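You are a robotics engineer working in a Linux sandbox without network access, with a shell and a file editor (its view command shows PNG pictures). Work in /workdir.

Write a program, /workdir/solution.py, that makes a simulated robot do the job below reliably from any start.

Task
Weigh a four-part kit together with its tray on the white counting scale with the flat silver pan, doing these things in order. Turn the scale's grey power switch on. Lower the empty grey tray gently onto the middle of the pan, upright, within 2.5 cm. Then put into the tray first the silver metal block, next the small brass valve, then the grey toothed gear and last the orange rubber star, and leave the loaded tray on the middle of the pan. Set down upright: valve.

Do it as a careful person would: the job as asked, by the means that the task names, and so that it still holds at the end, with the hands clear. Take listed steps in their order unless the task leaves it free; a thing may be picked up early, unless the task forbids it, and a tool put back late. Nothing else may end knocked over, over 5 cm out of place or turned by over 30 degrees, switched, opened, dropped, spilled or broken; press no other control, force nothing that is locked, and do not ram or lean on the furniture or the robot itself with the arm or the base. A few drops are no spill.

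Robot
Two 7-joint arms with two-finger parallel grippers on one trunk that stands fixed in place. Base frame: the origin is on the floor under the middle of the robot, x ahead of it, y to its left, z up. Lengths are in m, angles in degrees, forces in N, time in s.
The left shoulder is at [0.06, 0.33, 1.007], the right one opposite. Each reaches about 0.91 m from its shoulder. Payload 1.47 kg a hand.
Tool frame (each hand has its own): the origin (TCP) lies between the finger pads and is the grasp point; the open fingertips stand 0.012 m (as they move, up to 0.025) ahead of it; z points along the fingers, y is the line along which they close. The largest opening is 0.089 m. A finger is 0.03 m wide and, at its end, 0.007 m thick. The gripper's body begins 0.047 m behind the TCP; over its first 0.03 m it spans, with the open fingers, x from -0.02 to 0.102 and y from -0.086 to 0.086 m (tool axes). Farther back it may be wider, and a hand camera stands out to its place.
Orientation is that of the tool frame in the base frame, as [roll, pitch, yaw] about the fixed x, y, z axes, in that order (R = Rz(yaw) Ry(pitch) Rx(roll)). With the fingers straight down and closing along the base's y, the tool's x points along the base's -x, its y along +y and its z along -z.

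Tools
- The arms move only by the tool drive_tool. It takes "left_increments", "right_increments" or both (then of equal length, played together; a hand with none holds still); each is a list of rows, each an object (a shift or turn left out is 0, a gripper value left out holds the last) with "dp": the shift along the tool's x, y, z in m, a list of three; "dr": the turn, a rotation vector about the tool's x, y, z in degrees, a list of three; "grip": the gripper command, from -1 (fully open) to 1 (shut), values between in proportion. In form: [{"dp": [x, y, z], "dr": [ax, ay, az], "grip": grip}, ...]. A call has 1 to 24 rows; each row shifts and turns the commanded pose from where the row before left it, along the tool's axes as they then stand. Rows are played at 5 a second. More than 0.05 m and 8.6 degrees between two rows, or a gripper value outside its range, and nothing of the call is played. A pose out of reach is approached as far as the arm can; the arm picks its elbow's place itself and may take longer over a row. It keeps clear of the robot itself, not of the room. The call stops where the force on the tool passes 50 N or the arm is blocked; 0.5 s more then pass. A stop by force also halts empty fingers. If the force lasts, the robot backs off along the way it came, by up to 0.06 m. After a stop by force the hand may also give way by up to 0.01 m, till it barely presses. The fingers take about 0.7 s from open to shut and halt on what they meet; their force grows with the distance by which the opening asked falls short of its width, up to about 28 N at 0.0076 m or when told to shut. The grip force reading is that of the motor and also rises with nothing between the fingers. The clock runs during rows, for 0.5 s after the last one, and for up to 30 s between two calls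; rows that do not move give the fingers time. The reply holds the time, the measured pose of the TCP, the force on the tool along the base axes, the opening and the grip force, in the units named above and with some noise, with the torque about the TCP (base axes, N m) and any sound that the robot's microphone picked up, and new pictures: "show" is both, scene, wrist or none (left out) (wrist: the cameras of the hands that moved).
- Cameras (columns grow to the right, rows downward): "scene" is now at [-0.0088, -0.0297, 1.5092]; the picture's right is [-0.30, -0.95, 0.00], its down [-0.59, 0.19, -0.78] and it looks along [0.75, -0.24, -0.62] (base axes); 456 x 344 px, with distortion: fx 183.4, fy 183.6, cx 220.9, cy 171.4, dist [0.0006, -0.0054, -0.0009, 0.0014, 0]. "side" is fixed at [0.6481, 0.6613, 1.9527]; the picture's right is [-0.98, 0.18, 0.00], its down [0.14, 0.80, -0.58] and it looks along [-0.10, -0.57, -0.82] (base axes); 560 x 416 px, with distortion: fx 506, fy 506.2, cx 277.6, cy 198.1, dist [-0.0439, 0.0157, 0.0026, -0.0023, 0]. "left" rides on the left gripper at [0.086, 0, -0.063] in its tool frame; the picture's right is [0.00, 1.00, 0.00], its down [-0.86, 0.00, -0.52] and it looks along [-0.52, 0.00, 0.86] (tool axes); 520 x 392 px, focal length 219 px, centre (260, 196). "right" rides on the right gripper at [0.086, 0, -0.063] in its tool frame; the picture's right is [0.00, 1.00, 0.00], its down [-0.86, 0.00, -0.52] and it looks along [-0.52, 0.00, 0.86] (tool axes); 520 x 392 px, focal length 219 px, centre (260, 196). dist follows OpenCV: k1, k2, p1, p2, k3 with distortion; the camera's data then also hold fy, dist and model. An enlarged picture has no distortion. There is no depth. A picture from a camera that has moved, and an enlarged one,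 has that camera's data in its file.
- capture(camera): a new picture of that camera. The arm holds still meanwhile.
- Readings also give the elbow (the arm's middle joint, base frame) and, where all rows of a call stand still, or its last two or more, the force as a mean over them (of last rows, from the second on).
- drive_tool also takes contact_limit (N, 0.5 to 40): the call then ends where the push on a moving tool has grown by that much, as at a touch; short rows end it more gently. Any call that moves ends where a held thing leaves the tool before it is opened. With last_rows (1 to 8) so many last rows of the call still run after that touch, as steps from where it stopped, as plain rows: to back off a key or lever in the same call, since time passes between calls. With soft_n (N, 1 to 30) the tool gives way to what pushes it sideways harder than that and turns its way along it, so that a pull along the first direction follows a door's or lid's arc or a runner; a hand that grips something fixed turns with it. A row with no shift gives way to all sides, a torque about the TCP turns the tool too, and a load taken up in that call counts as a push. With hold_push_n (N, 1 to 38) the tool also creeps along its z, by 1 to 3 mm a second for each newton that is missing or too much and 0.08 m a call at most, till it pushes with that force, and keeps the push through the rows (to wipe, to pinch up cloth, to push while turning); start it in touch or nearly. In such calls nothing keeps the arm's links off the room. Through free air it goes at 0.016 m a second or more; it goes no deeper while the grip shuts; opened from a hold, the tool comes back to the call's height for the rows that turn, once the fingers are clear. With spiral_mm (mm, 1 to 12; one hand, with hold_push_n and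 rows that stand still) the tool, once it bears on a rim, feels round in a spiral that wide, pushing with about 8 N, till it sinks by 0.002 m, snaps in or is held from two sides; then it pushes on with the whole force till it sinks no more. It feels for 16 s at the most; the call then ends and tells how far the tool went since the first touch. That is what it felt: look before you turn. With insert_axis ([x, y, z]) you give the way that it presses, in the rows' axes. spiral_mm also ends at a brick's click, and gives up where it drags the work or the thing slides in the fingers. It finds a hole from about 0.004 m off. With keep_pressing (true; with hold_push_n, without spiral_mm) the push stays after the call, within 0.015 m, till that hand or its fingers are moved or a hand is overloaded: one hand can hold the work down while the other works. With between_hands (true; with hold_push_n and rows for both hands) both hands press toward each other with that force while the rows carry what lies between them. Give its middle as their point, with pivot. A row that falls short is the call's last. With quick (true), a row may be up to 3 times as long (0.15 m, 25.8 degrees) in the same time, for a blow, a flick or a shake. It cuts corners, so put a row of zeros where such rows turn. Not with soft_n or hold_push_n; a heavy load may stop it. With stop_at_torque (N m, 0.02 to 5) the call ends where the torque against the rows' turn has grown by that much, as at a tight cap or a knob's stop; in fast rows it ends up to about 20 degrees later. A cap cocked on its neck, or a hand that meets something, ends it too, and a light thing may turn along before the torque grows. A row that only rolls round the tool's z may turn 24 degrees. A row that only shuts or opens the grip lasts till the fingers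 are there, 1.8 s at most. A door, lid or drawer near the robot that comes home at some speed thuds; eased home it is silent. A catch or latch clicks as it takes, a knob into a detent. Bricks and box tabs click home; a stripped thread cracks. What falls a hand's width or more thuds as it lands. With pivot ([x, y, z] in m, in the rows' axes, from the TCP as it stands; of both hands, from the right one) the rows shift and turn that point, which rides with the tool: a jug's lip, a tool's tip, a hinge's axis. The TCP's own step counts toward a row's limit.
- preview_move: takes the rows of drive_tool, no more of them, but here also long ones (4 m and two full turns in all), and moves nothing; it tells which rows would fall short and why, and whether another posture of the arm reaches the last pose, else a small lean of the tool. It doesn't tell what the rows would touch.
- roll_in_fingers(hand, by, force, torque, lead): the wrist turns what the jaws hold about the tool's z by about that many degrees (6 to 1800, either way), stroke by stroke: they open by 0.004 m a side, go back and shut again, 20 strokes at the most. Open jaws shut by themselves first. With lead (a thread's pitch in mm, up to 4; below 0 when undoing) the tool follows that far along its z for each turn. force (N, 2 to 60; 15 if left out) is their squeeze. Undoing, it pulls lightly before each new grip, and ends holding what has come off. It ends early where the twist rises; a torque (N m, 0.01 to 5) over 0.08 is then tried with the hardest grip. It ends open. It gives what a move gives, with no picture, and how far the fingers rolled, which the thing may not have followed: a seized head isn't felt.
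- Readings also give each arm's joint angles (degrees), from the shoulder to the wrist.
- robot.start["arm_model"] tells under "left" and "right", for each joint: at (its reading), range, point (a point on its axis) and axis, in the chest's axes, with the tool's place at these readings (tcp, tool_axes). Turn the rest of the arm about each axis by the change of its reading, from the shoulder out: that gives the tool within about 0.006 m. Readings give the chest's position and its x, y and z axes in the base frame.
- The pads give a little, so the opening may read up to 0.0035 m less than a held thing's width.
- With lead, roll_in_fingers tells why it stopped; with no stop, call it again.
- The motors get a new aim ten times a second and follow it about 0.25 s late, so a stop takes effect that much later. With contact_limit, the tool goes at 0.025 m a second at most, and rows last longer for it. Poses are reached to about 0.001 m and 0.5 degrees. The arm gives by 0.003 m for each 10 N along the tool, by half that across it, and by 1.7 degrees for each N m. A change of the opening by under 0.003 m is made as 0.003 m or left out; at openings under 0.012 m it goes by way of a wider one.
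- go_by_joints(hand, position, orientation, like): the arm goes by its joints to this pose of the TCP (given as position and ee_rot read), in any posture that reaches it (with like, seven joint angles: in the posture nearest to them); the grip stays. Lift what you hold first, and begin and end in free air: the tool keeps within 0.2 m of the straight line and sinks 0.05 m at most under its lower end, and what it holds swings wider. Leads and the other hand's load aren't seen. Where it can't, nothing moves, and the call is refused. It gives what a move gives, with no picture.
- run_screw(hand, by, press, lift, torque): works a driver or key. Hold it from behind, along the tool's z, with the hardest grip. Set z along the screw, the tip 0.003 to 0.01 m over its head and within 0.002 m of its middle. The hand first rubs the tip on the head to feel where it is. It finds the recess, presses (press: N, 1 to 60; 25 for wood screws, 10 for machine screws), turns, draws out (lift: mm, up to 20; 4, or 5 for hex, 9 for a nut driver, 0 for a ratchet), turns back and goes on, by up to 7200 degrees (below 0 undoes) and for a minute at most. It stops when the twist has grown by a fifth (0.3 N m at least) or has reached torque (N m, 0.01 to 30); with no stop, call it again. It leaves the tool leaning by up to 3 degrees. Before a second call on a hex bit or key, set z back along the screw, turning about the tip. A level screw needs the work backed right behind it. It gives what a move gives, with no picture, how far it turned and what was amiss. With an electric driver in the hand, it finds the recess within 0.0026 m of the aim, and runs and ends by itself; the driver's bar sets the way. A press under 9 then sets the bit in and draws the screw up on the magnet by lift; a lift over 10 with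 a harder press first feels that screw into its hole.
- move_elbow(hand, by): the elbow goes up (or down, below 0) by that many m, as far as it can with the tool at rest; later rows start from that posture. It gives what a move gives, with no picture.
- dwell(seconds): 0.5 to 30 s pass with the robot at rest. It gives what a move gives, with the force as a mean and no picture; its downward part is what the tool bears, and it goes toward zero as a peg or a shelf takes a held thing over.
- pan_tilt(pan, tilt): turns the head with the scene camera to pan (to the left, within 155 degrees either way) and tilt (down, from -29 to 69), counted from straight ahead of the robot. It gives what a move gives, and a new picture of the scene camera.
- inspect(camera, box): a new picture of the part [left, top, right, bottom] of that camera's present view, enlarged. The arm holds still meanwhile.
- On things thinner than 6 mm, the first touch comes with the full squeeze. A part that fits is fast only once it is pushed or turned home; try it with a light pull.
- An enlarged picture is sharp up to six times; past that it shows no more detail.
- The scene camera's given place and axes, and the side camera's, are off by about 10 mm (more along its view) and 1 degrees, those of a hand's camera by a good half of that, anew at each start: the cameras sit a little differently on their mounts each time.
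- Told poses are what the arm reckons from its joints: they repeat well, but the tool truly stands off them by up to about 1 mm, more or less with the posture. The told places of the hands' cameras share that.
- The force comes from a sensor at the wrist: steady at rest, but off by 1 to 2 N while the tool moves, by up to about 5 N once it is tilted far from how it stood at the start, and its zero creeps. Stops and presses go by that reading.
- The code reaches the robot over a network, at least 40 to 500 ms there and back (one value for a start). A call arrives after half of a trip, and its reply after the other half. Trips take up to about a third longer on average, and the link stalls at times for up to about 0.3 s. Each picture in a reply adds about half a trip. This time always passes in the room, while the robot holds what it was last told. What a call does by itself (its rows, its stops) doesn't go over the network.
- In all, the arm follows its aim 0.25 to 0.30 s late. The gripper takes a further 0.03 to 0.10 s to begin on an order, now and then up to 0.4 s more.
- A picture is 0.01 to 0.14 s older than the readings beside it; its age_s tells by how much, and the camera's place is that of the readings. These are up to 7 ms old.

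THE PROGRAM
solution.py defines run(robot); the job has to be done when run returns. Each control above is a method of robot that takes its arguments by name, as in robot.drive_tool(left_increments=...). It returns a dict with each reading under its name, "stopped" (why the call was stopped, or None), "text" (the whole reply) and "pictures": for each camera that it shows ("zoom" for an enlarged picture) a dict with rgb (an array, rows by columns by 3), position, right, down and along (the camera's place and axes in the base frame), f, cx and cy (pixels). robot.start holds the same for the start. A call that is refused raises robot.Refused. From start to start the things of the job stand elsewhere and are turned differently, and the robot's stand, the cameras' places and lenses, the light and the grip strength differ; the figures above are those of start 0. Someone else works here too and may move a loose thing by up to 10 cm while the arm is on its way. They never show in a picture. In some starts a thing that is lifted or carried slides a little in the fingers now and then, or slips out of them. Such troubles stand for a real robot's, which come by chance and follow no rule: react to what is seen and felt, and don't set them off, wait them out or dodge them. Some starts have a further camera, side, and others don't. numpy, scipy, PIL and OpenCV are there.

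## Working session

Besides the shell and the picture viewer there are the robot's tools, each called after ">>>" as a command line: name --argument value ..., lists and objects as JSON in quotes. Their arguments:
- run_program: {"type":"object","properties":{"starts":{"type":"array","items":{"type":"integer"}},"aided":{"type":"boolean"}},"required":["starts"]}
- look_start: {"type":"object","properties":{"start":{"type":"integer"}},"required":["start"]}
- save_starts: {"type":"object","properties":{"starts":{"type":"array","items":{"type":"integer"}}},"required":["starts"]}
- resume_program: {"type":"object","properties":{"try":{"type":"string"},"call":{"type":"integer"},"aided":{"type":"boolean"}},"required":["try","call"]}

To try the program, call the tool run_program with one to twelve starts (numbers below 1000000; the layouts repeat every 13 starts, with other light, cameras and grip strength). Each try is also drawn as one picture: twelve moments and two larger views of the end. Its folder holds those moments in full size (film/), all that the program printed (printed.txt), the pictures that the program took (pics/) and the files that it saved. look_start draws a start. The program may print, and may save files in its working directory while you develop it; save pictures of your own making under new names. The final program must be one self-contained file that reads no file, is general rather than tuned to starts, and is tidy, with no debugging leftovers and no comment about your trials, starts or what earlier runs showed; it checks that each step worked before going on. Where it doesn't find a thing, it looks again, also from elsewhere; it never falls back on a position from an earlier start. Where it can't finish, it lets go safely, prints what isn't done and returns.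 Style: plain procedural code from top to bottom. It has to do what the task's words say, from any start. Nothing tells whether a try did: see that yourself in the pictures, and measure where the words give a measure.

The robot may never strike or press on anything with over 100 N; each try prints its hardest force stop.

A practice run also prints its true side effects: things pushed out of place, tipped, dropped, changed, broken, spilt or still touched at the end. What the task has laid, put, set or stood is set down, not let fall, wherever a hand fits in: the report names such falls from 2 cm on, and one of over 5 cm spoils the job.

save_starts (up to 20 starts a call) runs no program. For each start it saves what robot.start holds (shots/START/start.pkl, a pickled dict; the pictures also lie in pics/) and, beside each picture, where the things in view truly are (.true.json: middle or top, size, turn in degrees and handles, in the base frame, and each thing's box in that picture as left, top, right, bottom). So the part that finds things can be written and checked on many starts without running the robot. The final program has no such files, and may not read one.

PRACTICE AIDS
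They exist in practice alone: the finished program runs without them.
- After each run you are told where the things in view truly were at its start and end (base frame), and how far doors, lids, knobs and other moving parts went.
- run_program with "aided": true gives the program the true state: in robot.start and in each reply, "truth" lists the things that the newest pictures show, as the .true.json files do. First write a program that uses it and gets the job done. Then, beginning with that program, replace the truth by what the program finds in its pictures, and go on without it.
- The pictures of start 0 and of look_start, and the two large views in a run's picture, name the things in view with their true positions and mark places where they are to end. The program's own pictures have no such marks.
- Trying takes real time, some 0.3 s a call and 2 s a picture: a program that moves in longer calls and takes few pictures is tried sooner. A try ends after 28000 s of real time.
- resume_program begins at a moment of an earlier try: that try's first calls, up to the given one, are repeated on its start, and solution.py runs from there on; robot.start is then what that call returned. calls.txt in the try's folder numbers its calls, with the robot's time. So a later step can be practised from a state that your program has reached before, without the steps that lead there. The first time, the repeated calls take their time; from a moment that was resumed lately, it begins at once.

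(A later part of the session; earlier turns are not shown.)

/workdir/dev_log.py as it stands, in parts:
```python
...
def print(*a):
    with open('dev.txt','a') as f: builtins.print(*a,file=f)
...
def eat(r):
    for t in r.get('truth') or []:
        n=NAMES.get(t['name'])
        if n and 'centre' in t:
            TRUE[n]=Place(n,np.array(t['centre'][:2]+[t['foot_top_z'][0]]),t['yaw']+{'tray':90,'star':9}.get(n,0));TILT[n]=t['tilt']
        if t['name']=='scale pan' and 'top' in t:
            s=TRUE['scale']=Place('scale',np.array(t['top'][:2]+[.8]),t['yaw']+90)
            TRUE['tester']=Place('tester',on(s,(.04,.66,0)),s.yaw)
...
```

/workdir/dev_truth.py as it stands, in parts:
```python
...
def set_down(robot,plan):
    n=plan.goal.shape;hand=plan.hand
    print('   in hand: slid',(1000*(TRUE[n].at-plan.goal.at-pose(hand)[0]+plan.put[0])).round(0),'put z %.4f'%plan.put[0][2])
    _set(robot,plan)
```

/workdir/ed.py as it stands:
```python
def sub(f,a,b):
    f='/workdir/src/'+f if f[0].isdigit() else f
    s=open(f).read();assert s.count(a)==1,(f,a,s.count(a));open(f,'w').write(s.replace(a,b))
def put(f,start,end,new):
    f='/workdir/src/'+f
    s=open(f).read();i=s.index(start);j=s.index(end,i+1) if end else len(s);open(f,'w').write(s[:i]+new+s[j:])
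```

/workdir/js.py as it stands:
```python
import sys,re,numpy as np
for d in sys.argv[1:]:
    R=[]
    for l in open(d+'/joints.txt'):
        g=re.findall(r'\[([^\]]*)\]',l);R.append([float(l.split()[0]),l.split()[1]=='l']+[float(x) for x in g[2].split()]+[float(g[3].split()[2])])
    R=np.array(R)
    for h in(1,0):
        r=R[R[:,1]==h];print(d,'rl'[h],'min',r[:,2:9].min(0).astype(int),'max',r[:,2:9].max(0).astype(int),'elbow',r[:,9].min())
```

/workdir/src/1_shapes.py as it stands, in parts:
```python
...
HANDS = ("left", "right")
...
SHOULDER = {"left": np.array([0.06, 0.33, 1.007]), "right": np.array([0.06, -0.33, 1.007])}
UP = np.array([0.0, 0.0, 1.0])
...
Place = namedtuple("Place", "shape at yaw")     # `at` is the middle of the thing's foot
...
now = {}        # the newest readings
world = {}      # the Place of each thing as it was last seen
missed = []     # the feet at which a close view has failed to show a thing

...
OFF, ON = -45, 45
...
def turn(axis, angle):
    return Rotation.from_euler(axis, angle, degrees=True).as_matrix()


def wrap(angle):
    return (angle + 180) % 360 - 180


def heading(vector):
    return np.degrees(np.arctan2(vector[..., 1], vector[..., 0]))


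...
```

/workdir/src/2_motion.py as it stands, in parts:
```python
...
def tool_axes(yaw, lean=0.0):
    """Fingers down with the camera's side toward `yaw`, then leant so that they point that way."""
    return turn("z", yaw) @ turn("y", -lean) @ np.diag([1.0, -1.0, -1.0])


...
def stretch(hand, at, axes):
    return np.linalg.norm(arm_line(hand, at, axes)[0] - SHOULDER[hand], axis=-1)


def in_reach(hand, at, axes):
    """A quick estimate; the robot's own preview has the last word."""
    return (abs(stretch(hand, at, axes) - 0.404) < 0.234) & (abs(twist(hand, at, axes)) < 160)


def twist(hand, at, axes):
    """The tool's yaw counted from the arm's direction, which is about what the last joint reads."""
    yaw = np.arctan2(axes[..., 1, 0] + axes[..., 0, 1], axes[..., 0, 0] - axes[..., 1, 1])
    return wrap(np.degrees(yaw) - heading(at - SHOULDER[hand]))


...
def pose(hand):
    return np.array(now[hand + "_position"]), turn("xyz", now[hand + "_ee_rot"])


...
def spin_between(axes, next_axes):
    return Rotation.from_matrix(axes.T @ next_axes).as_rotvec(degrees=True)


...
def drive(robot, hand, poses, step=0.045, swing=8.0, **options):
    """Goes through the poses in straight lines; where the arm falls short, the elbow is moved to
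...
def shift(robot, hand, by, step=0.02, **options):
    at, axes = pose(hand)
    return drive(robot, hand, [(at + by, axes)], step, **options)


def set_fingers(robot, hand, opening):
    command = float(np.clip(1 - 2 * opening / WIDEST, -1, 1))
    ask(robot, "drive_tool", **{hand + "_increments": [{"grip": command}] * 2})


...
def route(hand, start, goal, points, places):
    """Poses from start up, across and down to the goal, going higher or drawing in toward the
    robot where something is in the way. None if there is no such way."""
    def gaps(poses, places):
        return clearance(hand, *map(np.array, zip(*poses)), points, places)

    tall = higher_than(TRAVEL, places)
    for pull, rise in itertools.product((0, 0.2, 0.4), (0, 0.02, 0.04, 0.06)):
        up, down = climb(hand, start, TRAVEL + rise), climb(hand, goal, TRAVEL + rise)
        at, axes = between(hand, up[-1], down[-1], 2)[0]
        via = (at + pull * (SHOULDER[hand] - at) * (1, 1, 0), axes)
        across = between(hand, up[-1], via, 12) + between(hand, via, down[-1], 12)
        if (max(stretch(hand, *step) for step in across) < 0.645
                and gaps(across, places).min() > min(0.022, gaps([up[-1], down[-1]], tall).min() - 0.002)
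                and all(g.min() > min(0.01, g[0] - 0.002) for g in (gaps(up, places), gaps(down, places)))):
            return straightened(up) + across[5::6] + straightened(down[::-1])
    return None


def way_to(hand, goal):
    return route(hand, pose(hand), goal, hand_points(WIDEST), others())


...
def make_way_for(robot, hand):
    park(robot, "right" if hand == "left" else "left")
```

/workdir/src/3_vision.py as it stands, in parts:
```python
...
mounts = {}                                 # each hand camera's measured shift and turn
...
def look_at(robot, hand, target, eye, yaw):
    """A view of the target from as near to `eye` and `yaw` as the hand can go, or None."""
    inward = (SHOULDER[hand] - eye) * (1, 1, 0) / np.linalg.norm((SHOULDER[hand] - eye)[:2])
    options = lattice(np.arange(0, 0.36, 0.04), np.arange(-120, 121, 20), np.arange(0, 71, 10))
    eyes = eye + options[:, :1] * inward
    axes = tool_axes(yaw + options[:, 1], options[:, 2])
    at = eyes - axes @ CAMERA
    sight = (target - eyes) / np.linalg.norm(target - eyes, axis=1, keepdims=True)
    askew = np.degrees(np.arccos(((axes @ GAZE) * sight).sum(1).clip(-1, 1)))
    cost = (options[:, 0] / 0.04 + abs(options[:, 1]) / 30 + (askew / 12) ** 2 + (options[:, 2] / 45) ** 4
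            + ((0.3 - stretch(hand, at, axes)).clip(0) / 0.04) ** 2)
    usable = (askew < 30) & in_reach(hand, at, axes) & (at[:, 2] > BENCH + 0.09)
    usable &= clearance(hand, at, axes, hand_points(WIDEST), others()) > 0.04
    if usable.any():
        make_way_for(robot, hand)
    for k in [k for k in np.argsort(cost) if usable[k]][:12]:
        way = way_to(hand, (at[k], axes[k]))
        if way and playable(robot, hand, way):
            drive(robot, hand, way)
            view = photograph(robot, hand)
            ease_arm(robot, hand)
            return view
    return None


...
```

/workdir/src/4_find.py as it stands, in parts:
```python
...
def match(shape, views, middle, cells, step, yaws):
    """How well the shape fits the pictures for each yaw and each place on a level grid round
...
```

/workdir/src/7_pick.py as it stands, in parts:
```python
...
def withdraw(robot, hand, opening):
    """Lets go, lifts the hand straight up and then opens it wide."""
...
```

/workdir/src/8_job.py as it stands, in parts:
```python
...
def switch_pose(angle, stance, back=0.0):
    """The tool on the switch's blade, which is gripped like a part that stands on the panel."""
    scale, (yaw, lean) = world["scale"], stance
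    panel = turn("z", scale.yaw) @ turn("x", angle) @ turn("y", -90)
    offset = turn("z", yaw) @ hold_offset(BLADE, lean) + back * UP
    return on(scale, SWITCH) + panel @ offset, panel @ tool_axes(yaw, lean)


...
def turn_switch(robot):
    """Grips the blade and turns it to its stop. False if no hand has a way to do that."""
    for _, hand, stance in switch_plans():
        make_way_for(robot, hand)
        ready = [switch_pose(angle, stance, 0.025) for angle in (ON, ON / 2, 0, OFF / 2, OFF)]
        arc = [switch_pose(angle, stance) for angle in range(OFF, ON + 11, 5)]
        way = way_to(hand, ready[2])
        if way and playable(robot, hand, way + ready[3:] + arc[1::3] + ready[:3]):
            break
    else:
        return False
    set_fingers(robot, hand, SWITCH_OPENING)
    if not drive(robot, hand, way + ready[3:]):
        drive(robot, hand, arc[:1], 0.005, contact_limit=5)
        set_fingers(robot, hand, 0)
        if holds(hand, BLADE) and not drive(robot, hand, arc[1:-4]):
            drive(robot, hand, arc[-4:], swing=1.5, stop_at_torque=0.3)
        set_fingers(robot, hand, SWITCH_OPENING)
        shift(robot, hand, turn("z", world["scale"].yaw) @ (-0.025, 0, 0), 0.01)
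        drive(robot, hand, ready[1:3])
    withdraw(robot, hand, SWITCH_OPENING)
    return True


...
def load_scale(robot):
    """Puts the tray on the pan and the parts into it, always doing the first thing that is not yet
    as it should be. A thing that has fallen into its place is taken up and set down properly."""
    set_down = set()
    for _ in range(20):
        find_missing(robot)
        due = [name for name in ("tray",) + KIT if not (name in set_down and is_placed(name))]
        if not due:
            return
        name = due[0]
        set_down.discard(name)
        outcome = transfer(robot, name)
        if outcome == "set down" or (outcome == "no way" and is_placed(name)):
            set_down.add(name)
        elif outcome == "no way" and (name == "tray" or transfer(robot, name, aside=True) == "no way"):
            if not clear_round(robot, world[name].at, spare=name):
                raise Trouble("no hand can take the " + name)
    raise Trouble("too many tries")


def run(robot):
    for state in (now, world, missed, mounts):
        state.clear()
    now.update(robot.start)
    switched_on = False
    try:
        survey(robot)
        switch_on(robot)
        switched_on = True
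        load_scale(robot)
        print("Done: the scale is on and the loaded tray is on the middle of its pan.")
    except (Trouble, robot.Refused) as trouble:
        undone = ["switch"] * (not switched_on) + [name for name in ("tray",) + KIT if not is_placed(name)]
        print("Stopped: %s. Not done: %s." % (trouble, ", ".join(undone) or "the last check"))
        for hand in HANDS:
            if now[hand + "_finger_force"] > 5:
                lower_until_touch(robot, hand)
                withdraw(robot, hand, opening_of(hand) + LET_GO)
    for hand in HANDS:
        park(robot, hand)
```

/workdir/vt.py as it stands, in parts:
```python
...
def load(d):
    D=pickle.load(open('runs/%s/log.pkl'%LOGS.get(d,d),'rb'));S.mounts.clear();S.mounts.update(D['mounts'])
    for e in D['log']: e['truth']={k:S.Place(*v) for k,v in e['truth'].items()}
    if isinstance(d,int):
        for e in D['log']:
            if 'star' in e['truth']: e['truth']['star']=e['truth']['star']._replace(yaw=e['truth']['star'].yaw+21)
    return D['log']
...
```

```bash
cd /workdir; sed -i 's/g\[2\]/g[2]/' js.py; python js.py runs/017_*; cat > sm.sh <<'EOF'
for d in runs/$1_*; do echo "== $d"; grep -E "ARM|NOT|Stop|Done|slip|back|longer|no plan|passed|blocked|TILT" $d/dev.txt | uniq -c | cut -c5-130; echo "   shorts $(grep -c short $d/dev.txt)"; done
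EOF
sh sm.sh 017
```

```text
runs/017_start1 l min [-169  -53  -33   52 -168    1 -119] max [ 34  66 151 152  52  98 175] elbow 1.13
runs/017_start1 r min [ -50  -49 -161   47  -58   22  -82] max [168  59  79 147  40  92 110] elbow 1.11
runs/017_start2 l min [ -42  -81  -38   58 -164    6 -117] max [ 82  59  75 156  48 107 135] elbow 1.1
runs/017_start2 r min [ -39  -50  -56   58  -63   36 -120] max [ 75  51  34 151  25 102 131] elbow 1.15
runs/017_start3 l min [-46 -62 -33  43 -57  21 -58] max [ 51  55  42 128  16  96  77] elbow 1.13
runs/017_start3 r min [ -90 -117 -100   54 -154   26 -118] max [111  54  50 172   8 149 122] elbow 0.92
runs/017_start4 l min [ -63  -65 -139   55  -74  -10 -112] max [109  52  62 155  50  98 104] elbow 1.15
runs/017_start4 r min [-173  -54 -160   43 -166    5 -116] max [144  59 171 160  38 110 120] elbow 1.19
runs/017_start6 l min [-42 -63 -34  59 -64  19 -58] max [ 61  43  19 127  15  87  74] elbow 1.18
runs/017_start6 r min [ -91 -117  -94   86 -159   22 -115] max [112  42  52 170  12 150 122] elbow 0.92
runs/017_start7 l min [-174 -116  -63   56 -160   11 -111] max [111  77 165 169  34 136 146] elbow 0.93
runs/017_start7 r min [ -72  -97  -49   95  -49   15 -116] max [ 90  38  60 160  29  95 145] elbow 1.0
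== runs/017_start1
  1    ARM 57.2 go_by_joints r [-50 -31   0 110   0  47   0] [0.355, -0.6804, 1.3518]
  1    ARM 187.8 go_by_joints l [-50 -31   0 109   0  47   0] [0.3547, 0.68, 1.3521]
  1 the tray is no longer where it was
  1 the block slipped out
  1 the gear slipped out
  1 Done: the scale is on and the loaded tray is on the middle of its pan.
   shorts 0
== runs/017_start2
  1 the block is no longer where it was
  1 Done: the scale is on and the loaded tray is on the middle of its pan.
   shorts 1
== runs/017_start3
  1    stop 35.0 r  the arm was blocked (forearm   [0.2223, -0.3961, 1.0024] [-0.2, 0.6, -1.3] 0.0888
  1    stop 36.3 r  the arm was blocked (forearm   [0.2209, -0.4, 1.0031] [-0.3, 0.2, -1.0] 0.0888
  1    stop 40.6 r  the arm was blocked; the comm  [0.2475, -0.4007, 1.0245] [-0.4, 0.3, -0.8] 0.0888
  1    stop 42.8 r  the arm was blocked (forearm   [0.2469, -0.4023, 1.0251] [-0.3, 0.2, -1.4] 0.0888
  1 the gear slipped out
  1 Done: the scale is on and the loaded tray is on the middle of its pan.
   shorts 12
== runs/017_start4
  1    ARM 60.0 go_by_joints r [-50 -31   0 109   0  47   0] [0.3551, -0.6799, 1.3525]
  1    ARM 86.2 go_by_joints r [-51 -31   1 109   0  47   0] [0.3552, -0.6801, 1.3521]
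  1 Done: the scale is on and the loaded tray is on the middle of its pan.
   shorts 0
== runs/017_start6
  1    stop 37.8 r  the arm was blocked (forearm   [0.2312, -0.3939, 1.0028] [0.5, -1.2, 0.8] 0.0888
  1    stop 39.9 r  the arm was blocked (forearm   [0.219, -0.4038, 1.0059] [0.3, -1.7, 1.1] 0.0888
  1    stop 43.8 r  the arm was blocked (forearm   [0.2433, -0.3989, 1.0243] [0.1, -1.8, 1.4] 0.0888
  1    stop 45.1 r  the arm was blocked; the comm  [0.2419, -0.401, 1.0256] [-0.1, -1.8, 1.4] 0.0888
  1    stop 46.6 r  the arm was blocked (forearm   [0.2474, -0.403, 1.0283] [0.0, -1.8, 1.3] 0.0888
  1    stop 47.9 r  the arm was blocked (forearm   [0.2467, -0.4042, 1.0294] [-0.3, -1.8, 1.1] 0.0888
  1 Done: the scale is on and the loaded tray is on the middle of its pan.
   shorts 10
== runs/017_start7
  1    ARM 192.1 go_by_joints l [-50 -31   0 109   0  47   0] [0.3551, 0.6802, 1.3522]
  1    ARM 259.5 drive_tool l [ 57  65  48  58 -64 122 -95] [0.2893, -0.1543, 0.8482]
  1    ARM 261.6 drive_tool l [ 57  65  48  58 -64 122 -96] [0.2893, -0.1543, 0.8481]
  1    ARM 264.4 drive_tool l [ 51  77  75  57 -87 136 -92] [0.2858, -0.1549, 0.8484]
  1    ARM 294.2 go_by_joints l [-50 -31   0 109   0  47   0] [0.355, 0.6803, 1.3525]
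  1 the tray is no longer where it was
  1 Done: the scale is on and the loaded tray is on the middle of its pan.
   shorts 26
```

```bash
cd /workdir && awk '$1>12 && $1<60' runs/017_start3/joints.txt | cut -c1-125; head -14 runs/017_start3/dev.txt | uniq -c| cut -c1-140; echo;  awk '$1>235 && $1<296' runs/017_start7/joints.txt | cut -c1-125; python - <<'EOF'
import glob
print(open('/workdir/runs/017_start3/calls.txt').read()[:900])
EOF
```

```text
12.9 l m [0.357 0.679 1.351] [-180  -55   50] [-46 -31  -2 110  -4  47   2] [-0.02  0.26  1.29] 0.0888 0.1 [0.5, 0.2, 1.1]
18.3 r d [ 0.222 -0.706  1.083] [-180  -28  -51] [-32 -41 -30 138 -19  50  -1] [-0.09 -0.27  1.26] 0.0888 0.0 [-0.2, 0.3, -1.
19.9 r d [ 0.214 -0.722  1.083] [180 -30 -44] [-28 -41 -37 137 -18  49 -11] [-0.1  -0.28  1.26] 0.0888 0.1 [0.0, 0.2, -0.9]
21.7 r m [ 0.215 -0.722  1.083] [180 -30 -44] [-58 -32 -14 137   8  48 -31] [-0.01 -0.24  1.28] 0.0888 0.1 [0.0, 0.2, -1.0]
26.7 r d [ 0.218 -0.597  1.084] [ 180  -10 -144] [-90 -38  26 128   6  85  75] [ 0.08 -0.19  1.27] 0.0888 0.0 [-0.3, -0.1, -0
28.5 r m [ 0.218 -0.597  1.084] [-180  -10 -144] [-61 -33   7 128  -6  84  89] [ 0.01 -0.23  1.28] 0.0888 0.0 [0.1, 0.0, -0.5
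35.0 r d [ 0.222 -0.396  1.002] [-179  -40  -25] [ 110 -117   10  168  -44  148   95] [ 0.15 -0.6   0.92] 0.0888 0.0 [-0.2, 0
36.3 r m [ 0.221 -0.4    1.003] [-179  -41  -27] [ 111 -117   11  168  -44  149   96] [ 0.15 -0.6   0.92] 0.0888 0.0 [-0.3, 0
40.6 r d [ 0.248 -0.401  1.024] [-179  -40  -28] [ 111 -112    2  164  -52  149   96] [ 0.16 -0.6   0.94] 0.0888 0.0 [-0.4, 0
42.8 r m [ 0.247 -0.402  1.025] [-179  -40  -28] [ 106 -113    2  165  -53  145   92] [ 0.14 -0.61  0.94] 0.0888 0.0 [-0.3, 0
46.8 r d [ 0.354 -0.68   1.352] [180 -55 -50] [  96  -80  -12  105 -124  134   34] [ 0.1  -0.61  1.11] 0.0888 0.0 [-0.5, 0.4,
49.2 r m [ 0.355 -0.68   1.353] [-180  -55  -50] [  2 -39 -28 107 -42  58  27] [-0.09 -0.36  1.26] 0.0888 0.1 [-0.4, 0.4, -1.
54.6 l d [0.642 0.079 1.049] [-180  -31  -40] [  1  10  21 104   9  37 -24] [0.16 0.31 1.29] 0.0888 0.0 [0.4, 0.3, -0.3]
56.2 l d [0.658 0.048 1.032] [180 -30 -44] [  4  17  22  97   6  39 -25] [0.19 0.3  1.27] 0.0888 0.0 [0.3, 0.3, -0.5]
57.5 l m [0.658 0.048 1.032] [180 -30 -44] [  4  17  22  97   6  39 -25] [0.19 0.3  1.27] 0.0888 0.1 [0.3, 0.2, -0.4]
      1    stop 35.0 r  the arm was blocked (forearm   [0.2223, -0.3961, 1.0024] [-0.2, 0.6, -1.3] 0.0888
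      1    stop 36.3 r  the arm was blocked (forearm   [0.2209, -0.4, 1.0031] [-0.3, 0.2, -1.0] 0.0888
      4    short r 6 (row 2: the arm would meet the robot's body; short
      1    short r 6 (row 3: the arm would meet the robot's body; short
      7    short r 6 (row 2: the arm would meet the robot's body; short

236.7 l d [0.31  0.188 1.156] [-178   -9  -87] [ 34 -39  -6 121   2  91 -57] [-0.06  0.42  1.27] 0.0277 0.2 [-0.1, 0.3, -0.1]
241.9 l d [ 0.277 -0.144  0.852] [-156   21 -171] [ 55  10   9 134 -66  13 -51] [0.11 0.24 1.29] 0.0277 0.0 [0.0, -0.2, 0.1]
243.8 l d [ 0.278 -0.142  0.849] [-133   16 -163] [  45   11   19  132 -155   13   44] [0.12 0.24 1.28] 0.0277 0.1 [-0.3, -0.
246.1 l d [ 0.302 -0.141  0.849] [-133   16 -163] [  42   13   19  129 -160   11   47] [0.13 0.24 1.28] 0.0277 0.0 [-0.4, -0.
247.4 l d [ 0.302 -0.141  0.849] [-133   16 -163] [  42   13   19  129 -160   11   47] [0.13 0.24 1.28] 0.0115 28.0 [-0.6, -0
251.9 l d [ 0.302 -0.151  0.85 ] [143  18 167] [ 72  41   6  81 -33  88 -99] [0.13 0.11 1.19] 0.0115 27.9 [0.0, -3.9, -1.9]
256.8 l d [ 0.302 -0.155  0.848] [129  15 162] [ 57  66  47  56 -66 122 -97] [0.18 0.07 1.1 ] 0.0115 28.3 [-1.1, -0.8, -1.3]
258.3 l d [ 0.302 -0.155  0.848] [129  15 162] [ 57  66  47  56 -66 122 -97] [0.18 0.07 1.1 ] 0.0283 0.1 [0.1, 0.2, -0.2]
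259.5 l d [ 0.289 -0.154  0.848] [129  15 162] [ 57  65  48  58 -64 122 -95] [0.18 0.07 1.1 ] 0.0283 0.1 [0.4, 0.4, 0.0]
260.6 l m [ 0.289 -0.154  0.848] [129  15 162] [ 57  65  48  58 -64 122 -96] [0.18 0.07 1.1 ] 0.0283 0.1 [0.3, 0.3, -0.1]
261.6 l d [ 0.289 -0.154  0.848] [129  15 162] [ 57  65  48  58 -64 122 -96] [0.18 0.07 1.1 ] 0.0283 0.0 [0.3, 0.3, -0.2]
263.1 l m [ 0.289 -0.154  0.848] [129  15 163] [ 50  77  75  57 -88 136 -92] [0.2  0.08 1.06] 0.0283 0.0 [0.6, 0.2, -0.1]
264.4 l d [ 0.286 -0.155  0.848] [129  15 162] [ 51  77  75  57 -87 136 -92] [0.2  0.07 1.06] 0.0283 0.0 [0.0, 0.4, -0.1]
266.9 l d [ 0.277 -0.147  0.852] [180  23 180] [  6  77  96 116 -96 102 -60] [0.34 0.25 1.08] 0.0283 0.0 [0.2, -0.7, -0.2]
268.1 l d [ 0.277 -0.147  0.852] [180  23 180] [  6  77  96 116 -96 102 -60] [0.34 0.25 1.08] 0.0283 0.1 [0.2, -0.5, -0.2]
270.1 l d [ 0.278 -0.146  0.897] [180  23 180] [  6  74 100 114 -91 105 -62] [0.33 0.25 1.1 ] 0.0283 0.1 [-0.2, 0.0, -0.3]
271.9 l d [ 0.278 -0.147  1.02 ] [180  23 180] [  9  66 111 102 -83 114 -68] [0.31 0.24 1.14] 0.0283 0.1 [0.4, -0.1, -0.2]
273.5 l d [ 0.278 -0.147  1.02 ] [180  23 180] [  9  66 111 102 -83 114 -68] [0.31 0.24 1.14] 0.0885 0.0 [0.3, -0.1, -0.1]
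275.4 l m [ 0.277 -0.146  1.02 ] [180  23 180] [  3  14  79 106 -39  71 -87] [0.14 0.28 1.29] 0.0885 0.0 [-0.4, -0.6, -0.1]
284.1 l d [0.323 0.345 1.215] [-178  -23  -45] [-109   70  155  117  -32  104   -2] [-0.    0.58  1.15] 0.0885 0.1 [0.1, -0.7
288.1 l d [0.354 0.68  1.352] [180 -55  50] [-138   57  147  104  -74   84   42] [-0.09  0.5   1.2 ] 0.0885 0.1 [0.0, 0.1, -0
289.7 l m [0.354 0.679 1.353] [-180  -55   50] [-174   40  150  106  -45   59   29] [-0.09  0.37  1.26] 0.0885 0.0 [-0.2, 0.2
294.2 l g [0.355 0.68  1.352] [180 -55  50] [-50 -31   0 109   0  47   0] [-0.01  0.25  1.28] 0.0885 0.0 [0.3, 0.0, -0.6]
1 7.9 s drive_tool
2 11.8 s drive_tool
3 12.9 s move_elbow
4 13.1 s preview_move
5 18.3 s drive_tool
6 19.9 s drive_tool
7 20.1 s capture
8 21.7 s move_elbow
9 21.9 s preview_move
10 26.7 s drive_tool
11 26.9 s capture
12 28.5 s move_elbow
13 28.7 s preview_move
14 35.0 s drive_tool
15 35.2 s capture
16 36.3 s move_elbow
17 36.6 s preview_move
18 36.8 s preview_move
19 37.0 s preview_move
20 37.2 s preview_move
21 37.4 s preview_move
22 37.7 s preview_move
23 37.9 s preview_move
24 38.1 s preview_move
25 38.3 s preview_move
26 38.5 s preview_move
27 38.8 s preview_move
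28 39.0 s preview_move
29 39.2 s preview_move
30 40.6 s drive_tool
31 40.8 s capture
32 42.8 s move_elbow
33 46.8 s drive_tool
34 49.2 s move_elbow
35 49.4 s preview_move
36 54.6 s drive_tool
37 56.2 s drive_tool
38 56.4 s capture
39 57.5 s move_elbow
40 57.8 s preview_move
41 61.0 s drive_tool
42 61.2 s capture
43 62.4 s 
```

```bash
cd /workdir && python - <<'EOF'
from ed import *
sub('2_motion.py','(abs(stretch(hand, at, axes) - 0.404) < 0.234) & (abs(twist(hand, at, axes)) < 160)',
 '(length > shortest) & (length < 0.638) & (abs(twist(hand, at, axes)) < 160)')
sub('2_motion.py','''def in_reach(hand, at, axes):
    """A quick estimate; the robot's own preview has the last word."""
''','''def in_reach(hand, at, axes, shortest=0.22):
    """A quick estimate; the robot's own preview has the last word."""
    length = stretch(hand, at, axes)
''')
sub('2_motion.py','max(stretch(hand, *step) for step in across) < 0.645','all(0.21 < stretch(hand, *step) < 0.645 for step in across)')
sub('3_vision.py','np.arange(0, 0.36, 0.04)','np.arange(-0.12, 0.36, 0.04)')
sub('3_vision.py','''    cost = (options[:, 0] / 0.04 + abs(options[:, 1]) / 30 + (askew / 12) ** 2 + (options[:, 2] / 45) ** 4
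            + ((0.3 - stretch(hand, at, axes)).clip(0) / 0.04) ** 2)
''','''    cost = abs(options[:, 0]) / 0.04 + abs(options[:, 1]) / 30 + (askew / 12) ** 2 + (options[:, 2] / 45) ** 4
''')
sub('3_vision.py','in_reach(hand, at, axes) &','in_reach(hand, at, axes, 0.31) &')
sub('8_job.py','''        shift(robot, hand, turn("z", world["scale"].yaw) @ (-0.025, 0, 0), 0.01)
        drive(robot, hand, ready[1:3])
''','''        reached = OFF + 5 * np.argmin([np.linalg.norm(spin_between(pose(hand)[1], axes)) for _, axes in arc[:-2]])
        drive(robot, hand, [switch_pose(reached * share, stance, 0.025) for share in (1, 0.5, 0)], 0.01)
''')
sub('8_job.py','''    set_down = set()
''','')
sub('8_job.py','(now, world, missed, mounts)','(now, world, missed, set_down, mounts)')
sub('1_shapes.py','''missed = []     #''','''set_down = set()    # the things that have been set down at their goal
missed = []     #''')
EOF
cat > dev_sc.py <<'EOF'

# ---- dev scenario: take up the state of an earlier try and arrange a part
import json
SC=json.load(open('/workdir/scenario.json')) if 0 else SCENARIO
def topple(robot,name,yaw,h=.044):
    p=world[name];d=turn('z',yaw)@(1,0,0);hand=min(HANDS,key=lambda k:np.linalg.norm(p.at-SHOULDER[k]));make_way_for(robot,hand)
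    ty=min((yaw+90,yaw-90),key=lambda a:abs(wrap(a-heading(p.at-SHOULDER[hand]))))
    g=(p.at-.032*d+(h+.02)*UP,tool_axes(ty,5));set_fingers(robot,hand,0.004)
    drive(robot,hand,way_to(hand,(g[0]+.05*UP,g[1]))+[g],.02);shift(robot,hand,.036*d,.004);withdraw(robot,hand,.004)
def run(robot):
    now.update(robot.start);eat(robot.start)
    mounts.update({k:np.array(v) for k,v in SC['mounts'].items()});world.update({k:Place(v[0],np.array(v[1]),v[2]) for k,v in SC['world'].items()});set_down.update(SC['done'])
    try:
        exec(SC['do'])
        load_scale(robot);print('Done')
    except Trouble as t: print('Stopped',t)
    finally: pickle.dump(dict(log=LOG,mounts=mounts),open('log.pkl','wb'))
EOF
cat > sc.py <<'EOF'
# sc.py run n_done "code" : build a scenario from the moment at which n_done things are placed; prints the call to resume from
import sys,pickle,re,os
run,n,code=sys.argv[1],int(sys.argv[2]),sys.argv[3]
names=['tray','block','valve','gear','star'];D=pickle.load(open('runs/%s/log.pkl'%run,'rb'))
T=open('runs/%s/dev.txt'%run).read().split('\n')
i=next((i for i,l in enumerate(T) if re.match(r'[\d.]+ %s (left|right)'%names[n],l) and not '-0.1 ' in l),None) if n<5 else len(T)
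clock=[float(l.split()[1]) for l in T[:i] if l.startswith('   see')][-1]
e=next((e for e in D['log'] if e['clock']>clock+.5),D['log'][-1])
call=[int(l.split()[0]) for l in open('runs/%s/calls.txt'%run) if l[0].isdigit() and float(l.split()[1])<=clock+.01][-1]
S=dict(mounts={k:v.tolist() for k,v in D['mounts'].items()},world={k:(v[0],v[1].tolist(),float(v[2])) for k,v in e['world'].items()},done=names[:n],do=code)
open('/tmp/tail.py','w').write(open('dev_log.py').read()+'\nSCENARIO=%r\n'%S+open('dev_sc.py').read())
os.system('sh build.sh /tmp/tail.py');print('call',call,'clock',clock)
EOF
sed -i '/^SC=json/c SC=SCENARIO' dev_sc.py
python sc.py 017_start2 2 "topple(robot,'valve',-70);look_round(robot,world['valve'].at)"
```

```text
1311 solution.py
call 206 clock 401.5
```

>>> resume_program --try "017_start2" --call 206 --aided true

```text
start 2: the program ran to its end; ended at 650 s after 133 calls; force stops 0; side effects: none; picture: runs/018_start2/film.png
truly, at the start (base frame, m): counting scale power switch middle [0.426, -0.147, 0.843], turned to 0.0 degrees (shut 0.0, open 90.0); counting tray middle [0.486, -0.548, 0.82], turned -90.0 degrees; scale pan top [0.58, -0.25, 0.926], turned -90.0 degrees; valve block middle [0.374, -0.051, 0.822], turned 60.0 degrees; counting tray top [0.486, -0.548, 0.804], turned -90.0 degrees; poppet valve middle [0.436, 0.21, 0.82], turned 98.0 degrees; hardened pump gear middle [0.39, 0.329, 0.809], turned 89.0 degrees; coupling spider middle [0.631, -0.051, 0.807], turned -54.0 degrees; counting scale sample button middle [0.429, -0.305, 0.84], slid to -0.0 (shut 0.0, open 0.004); counting scale tare button middle [0.429, -0.245, 0.84], slid to -0.0 (shut 0.0, open 0.004); scale pan middle [0.58, -0.25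, 0.921], slid to -0.0 (shut 0.0, open 0.005); poppet stem middle [0.436, 0.21, 0.854], slid to -0.0 (shut 0.0, open 0.008)
truly, at the end (base frame, m): counting scale power switch middle [0.426, -0.147, 0.843], turned to 90.0 degrees (shut 0.0, open 90.0); counting tray middle [0.58, -0.25, 0.945], turned 0.0 degrees; scale pan top [0.58, -0.25, 0.925], turned -90.0 degrees; valve block middle [0.608, -0.29, 0.952], turned -180.0 degrees; counting tray top [0.58, -0.25, 0.929], turned 0.0 degrees; poppet valve middle [0.623, -0.205, 0.949], turned 5.0 degrees; hardened pump gear middle [0.552, -0.217, 0.938], turned 22.0 degrees; coupling spider middle [0.54, -0.297, 0.936], turned -134.0 degrees; poppet stem middle [0.623, -0.205, 0.983], slid to -0.0 (shut 0.0, open 0.008); scale pan middle [0.58, -0.25, 0.92], slid to 0.0005 (shut 0.0, open 0.005); counting scale tare button middle [0.429, -0.245, 0.84], slid to -0.0 (shut 0.0, open 0.004); counting scale sample button middle [0.429, -0.305, 0.84], slid to -0.0 (shut 0.0, open 0.004)
truly, parts that move: counting scale power switch turns from 0 (shut) to 90 (open) degrees: 0 at the start, 0 to 90 on the way, 90 at the end; counting scale sample button slides from 0 (shut) to 4 (open) mm: -0 at the start, -0 to -0 on the way, -0 at the end; counting scale tare button slides from 0 (shut) to 4 (open) mm: -0 at the start, -0 to -0 on the way, -0 at the end; scale pan slides from 0 (shut) to 5 (open) mm: -0 at the start, -0 to 0.5 on the way, 0.5 at the end; poppet stem slides from 0 (shut) to 8 (open) mm: -0 at the start, -0 to -0 on the way, -0 at the end; air decay tester sealing pad slides from 0 (shut) to 80 (open) mm: 0 at the start, 0 to 0 on the way, 0 at the end; length gauge power switch turns from 0 (shut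) to 90 (open) degrees: 0 at the start, 0 to 0 on the way, 0 at the end; length gauge probe slides from 0 (shut) to 80 (open) mm: 0 at the start, 0 to 0 on the way, 0 at the end
```

```bash
cd /workdir; ls -d runs/018*; cut -c1-150 runs/018*/dev.txt | uniq -c | cut -c5-
```

```text
runs/018_start2
  1    see 449.8 valve 3 1.67  -1,1,0/-0 0s
  1 460.3 valve right cost 2.3 open 0.056 lean 8 twist 40 -12 [0.044 0.045 0.13 ] 17.5s
  1    see 469.4 valve 1 1.82  -1,1,0/-0 0s
  1    near 475.9 valve 1.20 1mm
  1    grip True 0.0319 27.9 put z 0.9724
  1    near 487.2 tray 0.98 3mm
  1    stop 493.6 r  the force on the tool changed  [0.6231, -0.2049, 0.9713] [1.1, -0.4, -1.3] 0.0319
  1    see 520.1 tray 3 1.75  0,1,0/0 1s
  1    see 520.1 block 3 1.87  -1,1,0/0 1s
  1    see 520.1 valve 3 1.79  0,-0,0/-0 0s
  1 520.1 gear right cost 3.6 open 0.083 lean 16 twist -11 -28 [-0.028  0.033  0.13 ] 5.7s
  1    see 533.1 gear 1 2.48  -0,1,0/3 0s
  1    near 539.6 gear 1.24 0mm
  1    grip True 0.0588 27.3 put z 0.9568
  1    near 551.9 tray 0.94 1mm
  1    stop 558.2 r  the force on the tool changed  [0.5513, -0.2163, 0.9572] [0.5, -0.5, -1.3] 0.0588
  1    see 584.6 tray 3 1.73  0,1,1/0 2s
  1    see 584.6 block 3 1.88  -1,1,1/0 1s
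  1    see 584.6 valve 3 1.78  0,-0,1/-0 0s
  1    see 584.6 gear 3 2.03  1,1,1/3 0s
  1 584.6 star right cost 9.6 open 0.065 lean -16 twist 58 1 [-0.04  -0.047  0.13 ] 6.1s
  1    see 599.2 star 1 2.41  -1,1,0/-0 0s
  1    near 605.5 star 1.04 1mm
  1    grip True 0.0389 26.3 put z 0.9595
  1    near 616.3 tray 0.72 4mm
  1    stop 622.6 r  the force on the tool changed  [0.5435, -0.2969, 0.9592] [1.0, -0.2, 1.4] 0.0389
  1    see 650.1 tray 3 1.77  0,1,1/0 1s
  1    see 650.1 block 3 1.93  -1,0,1/0 1s
  1    see 650.1 valve 3 1.87  -0,-0,1/-0 0s
  1    see 650.1 gear 3 2.18  1,1,1/3 0s
  1    see 650.1 star 3 2.14  0,0,1/0 0s
  1 Done
```

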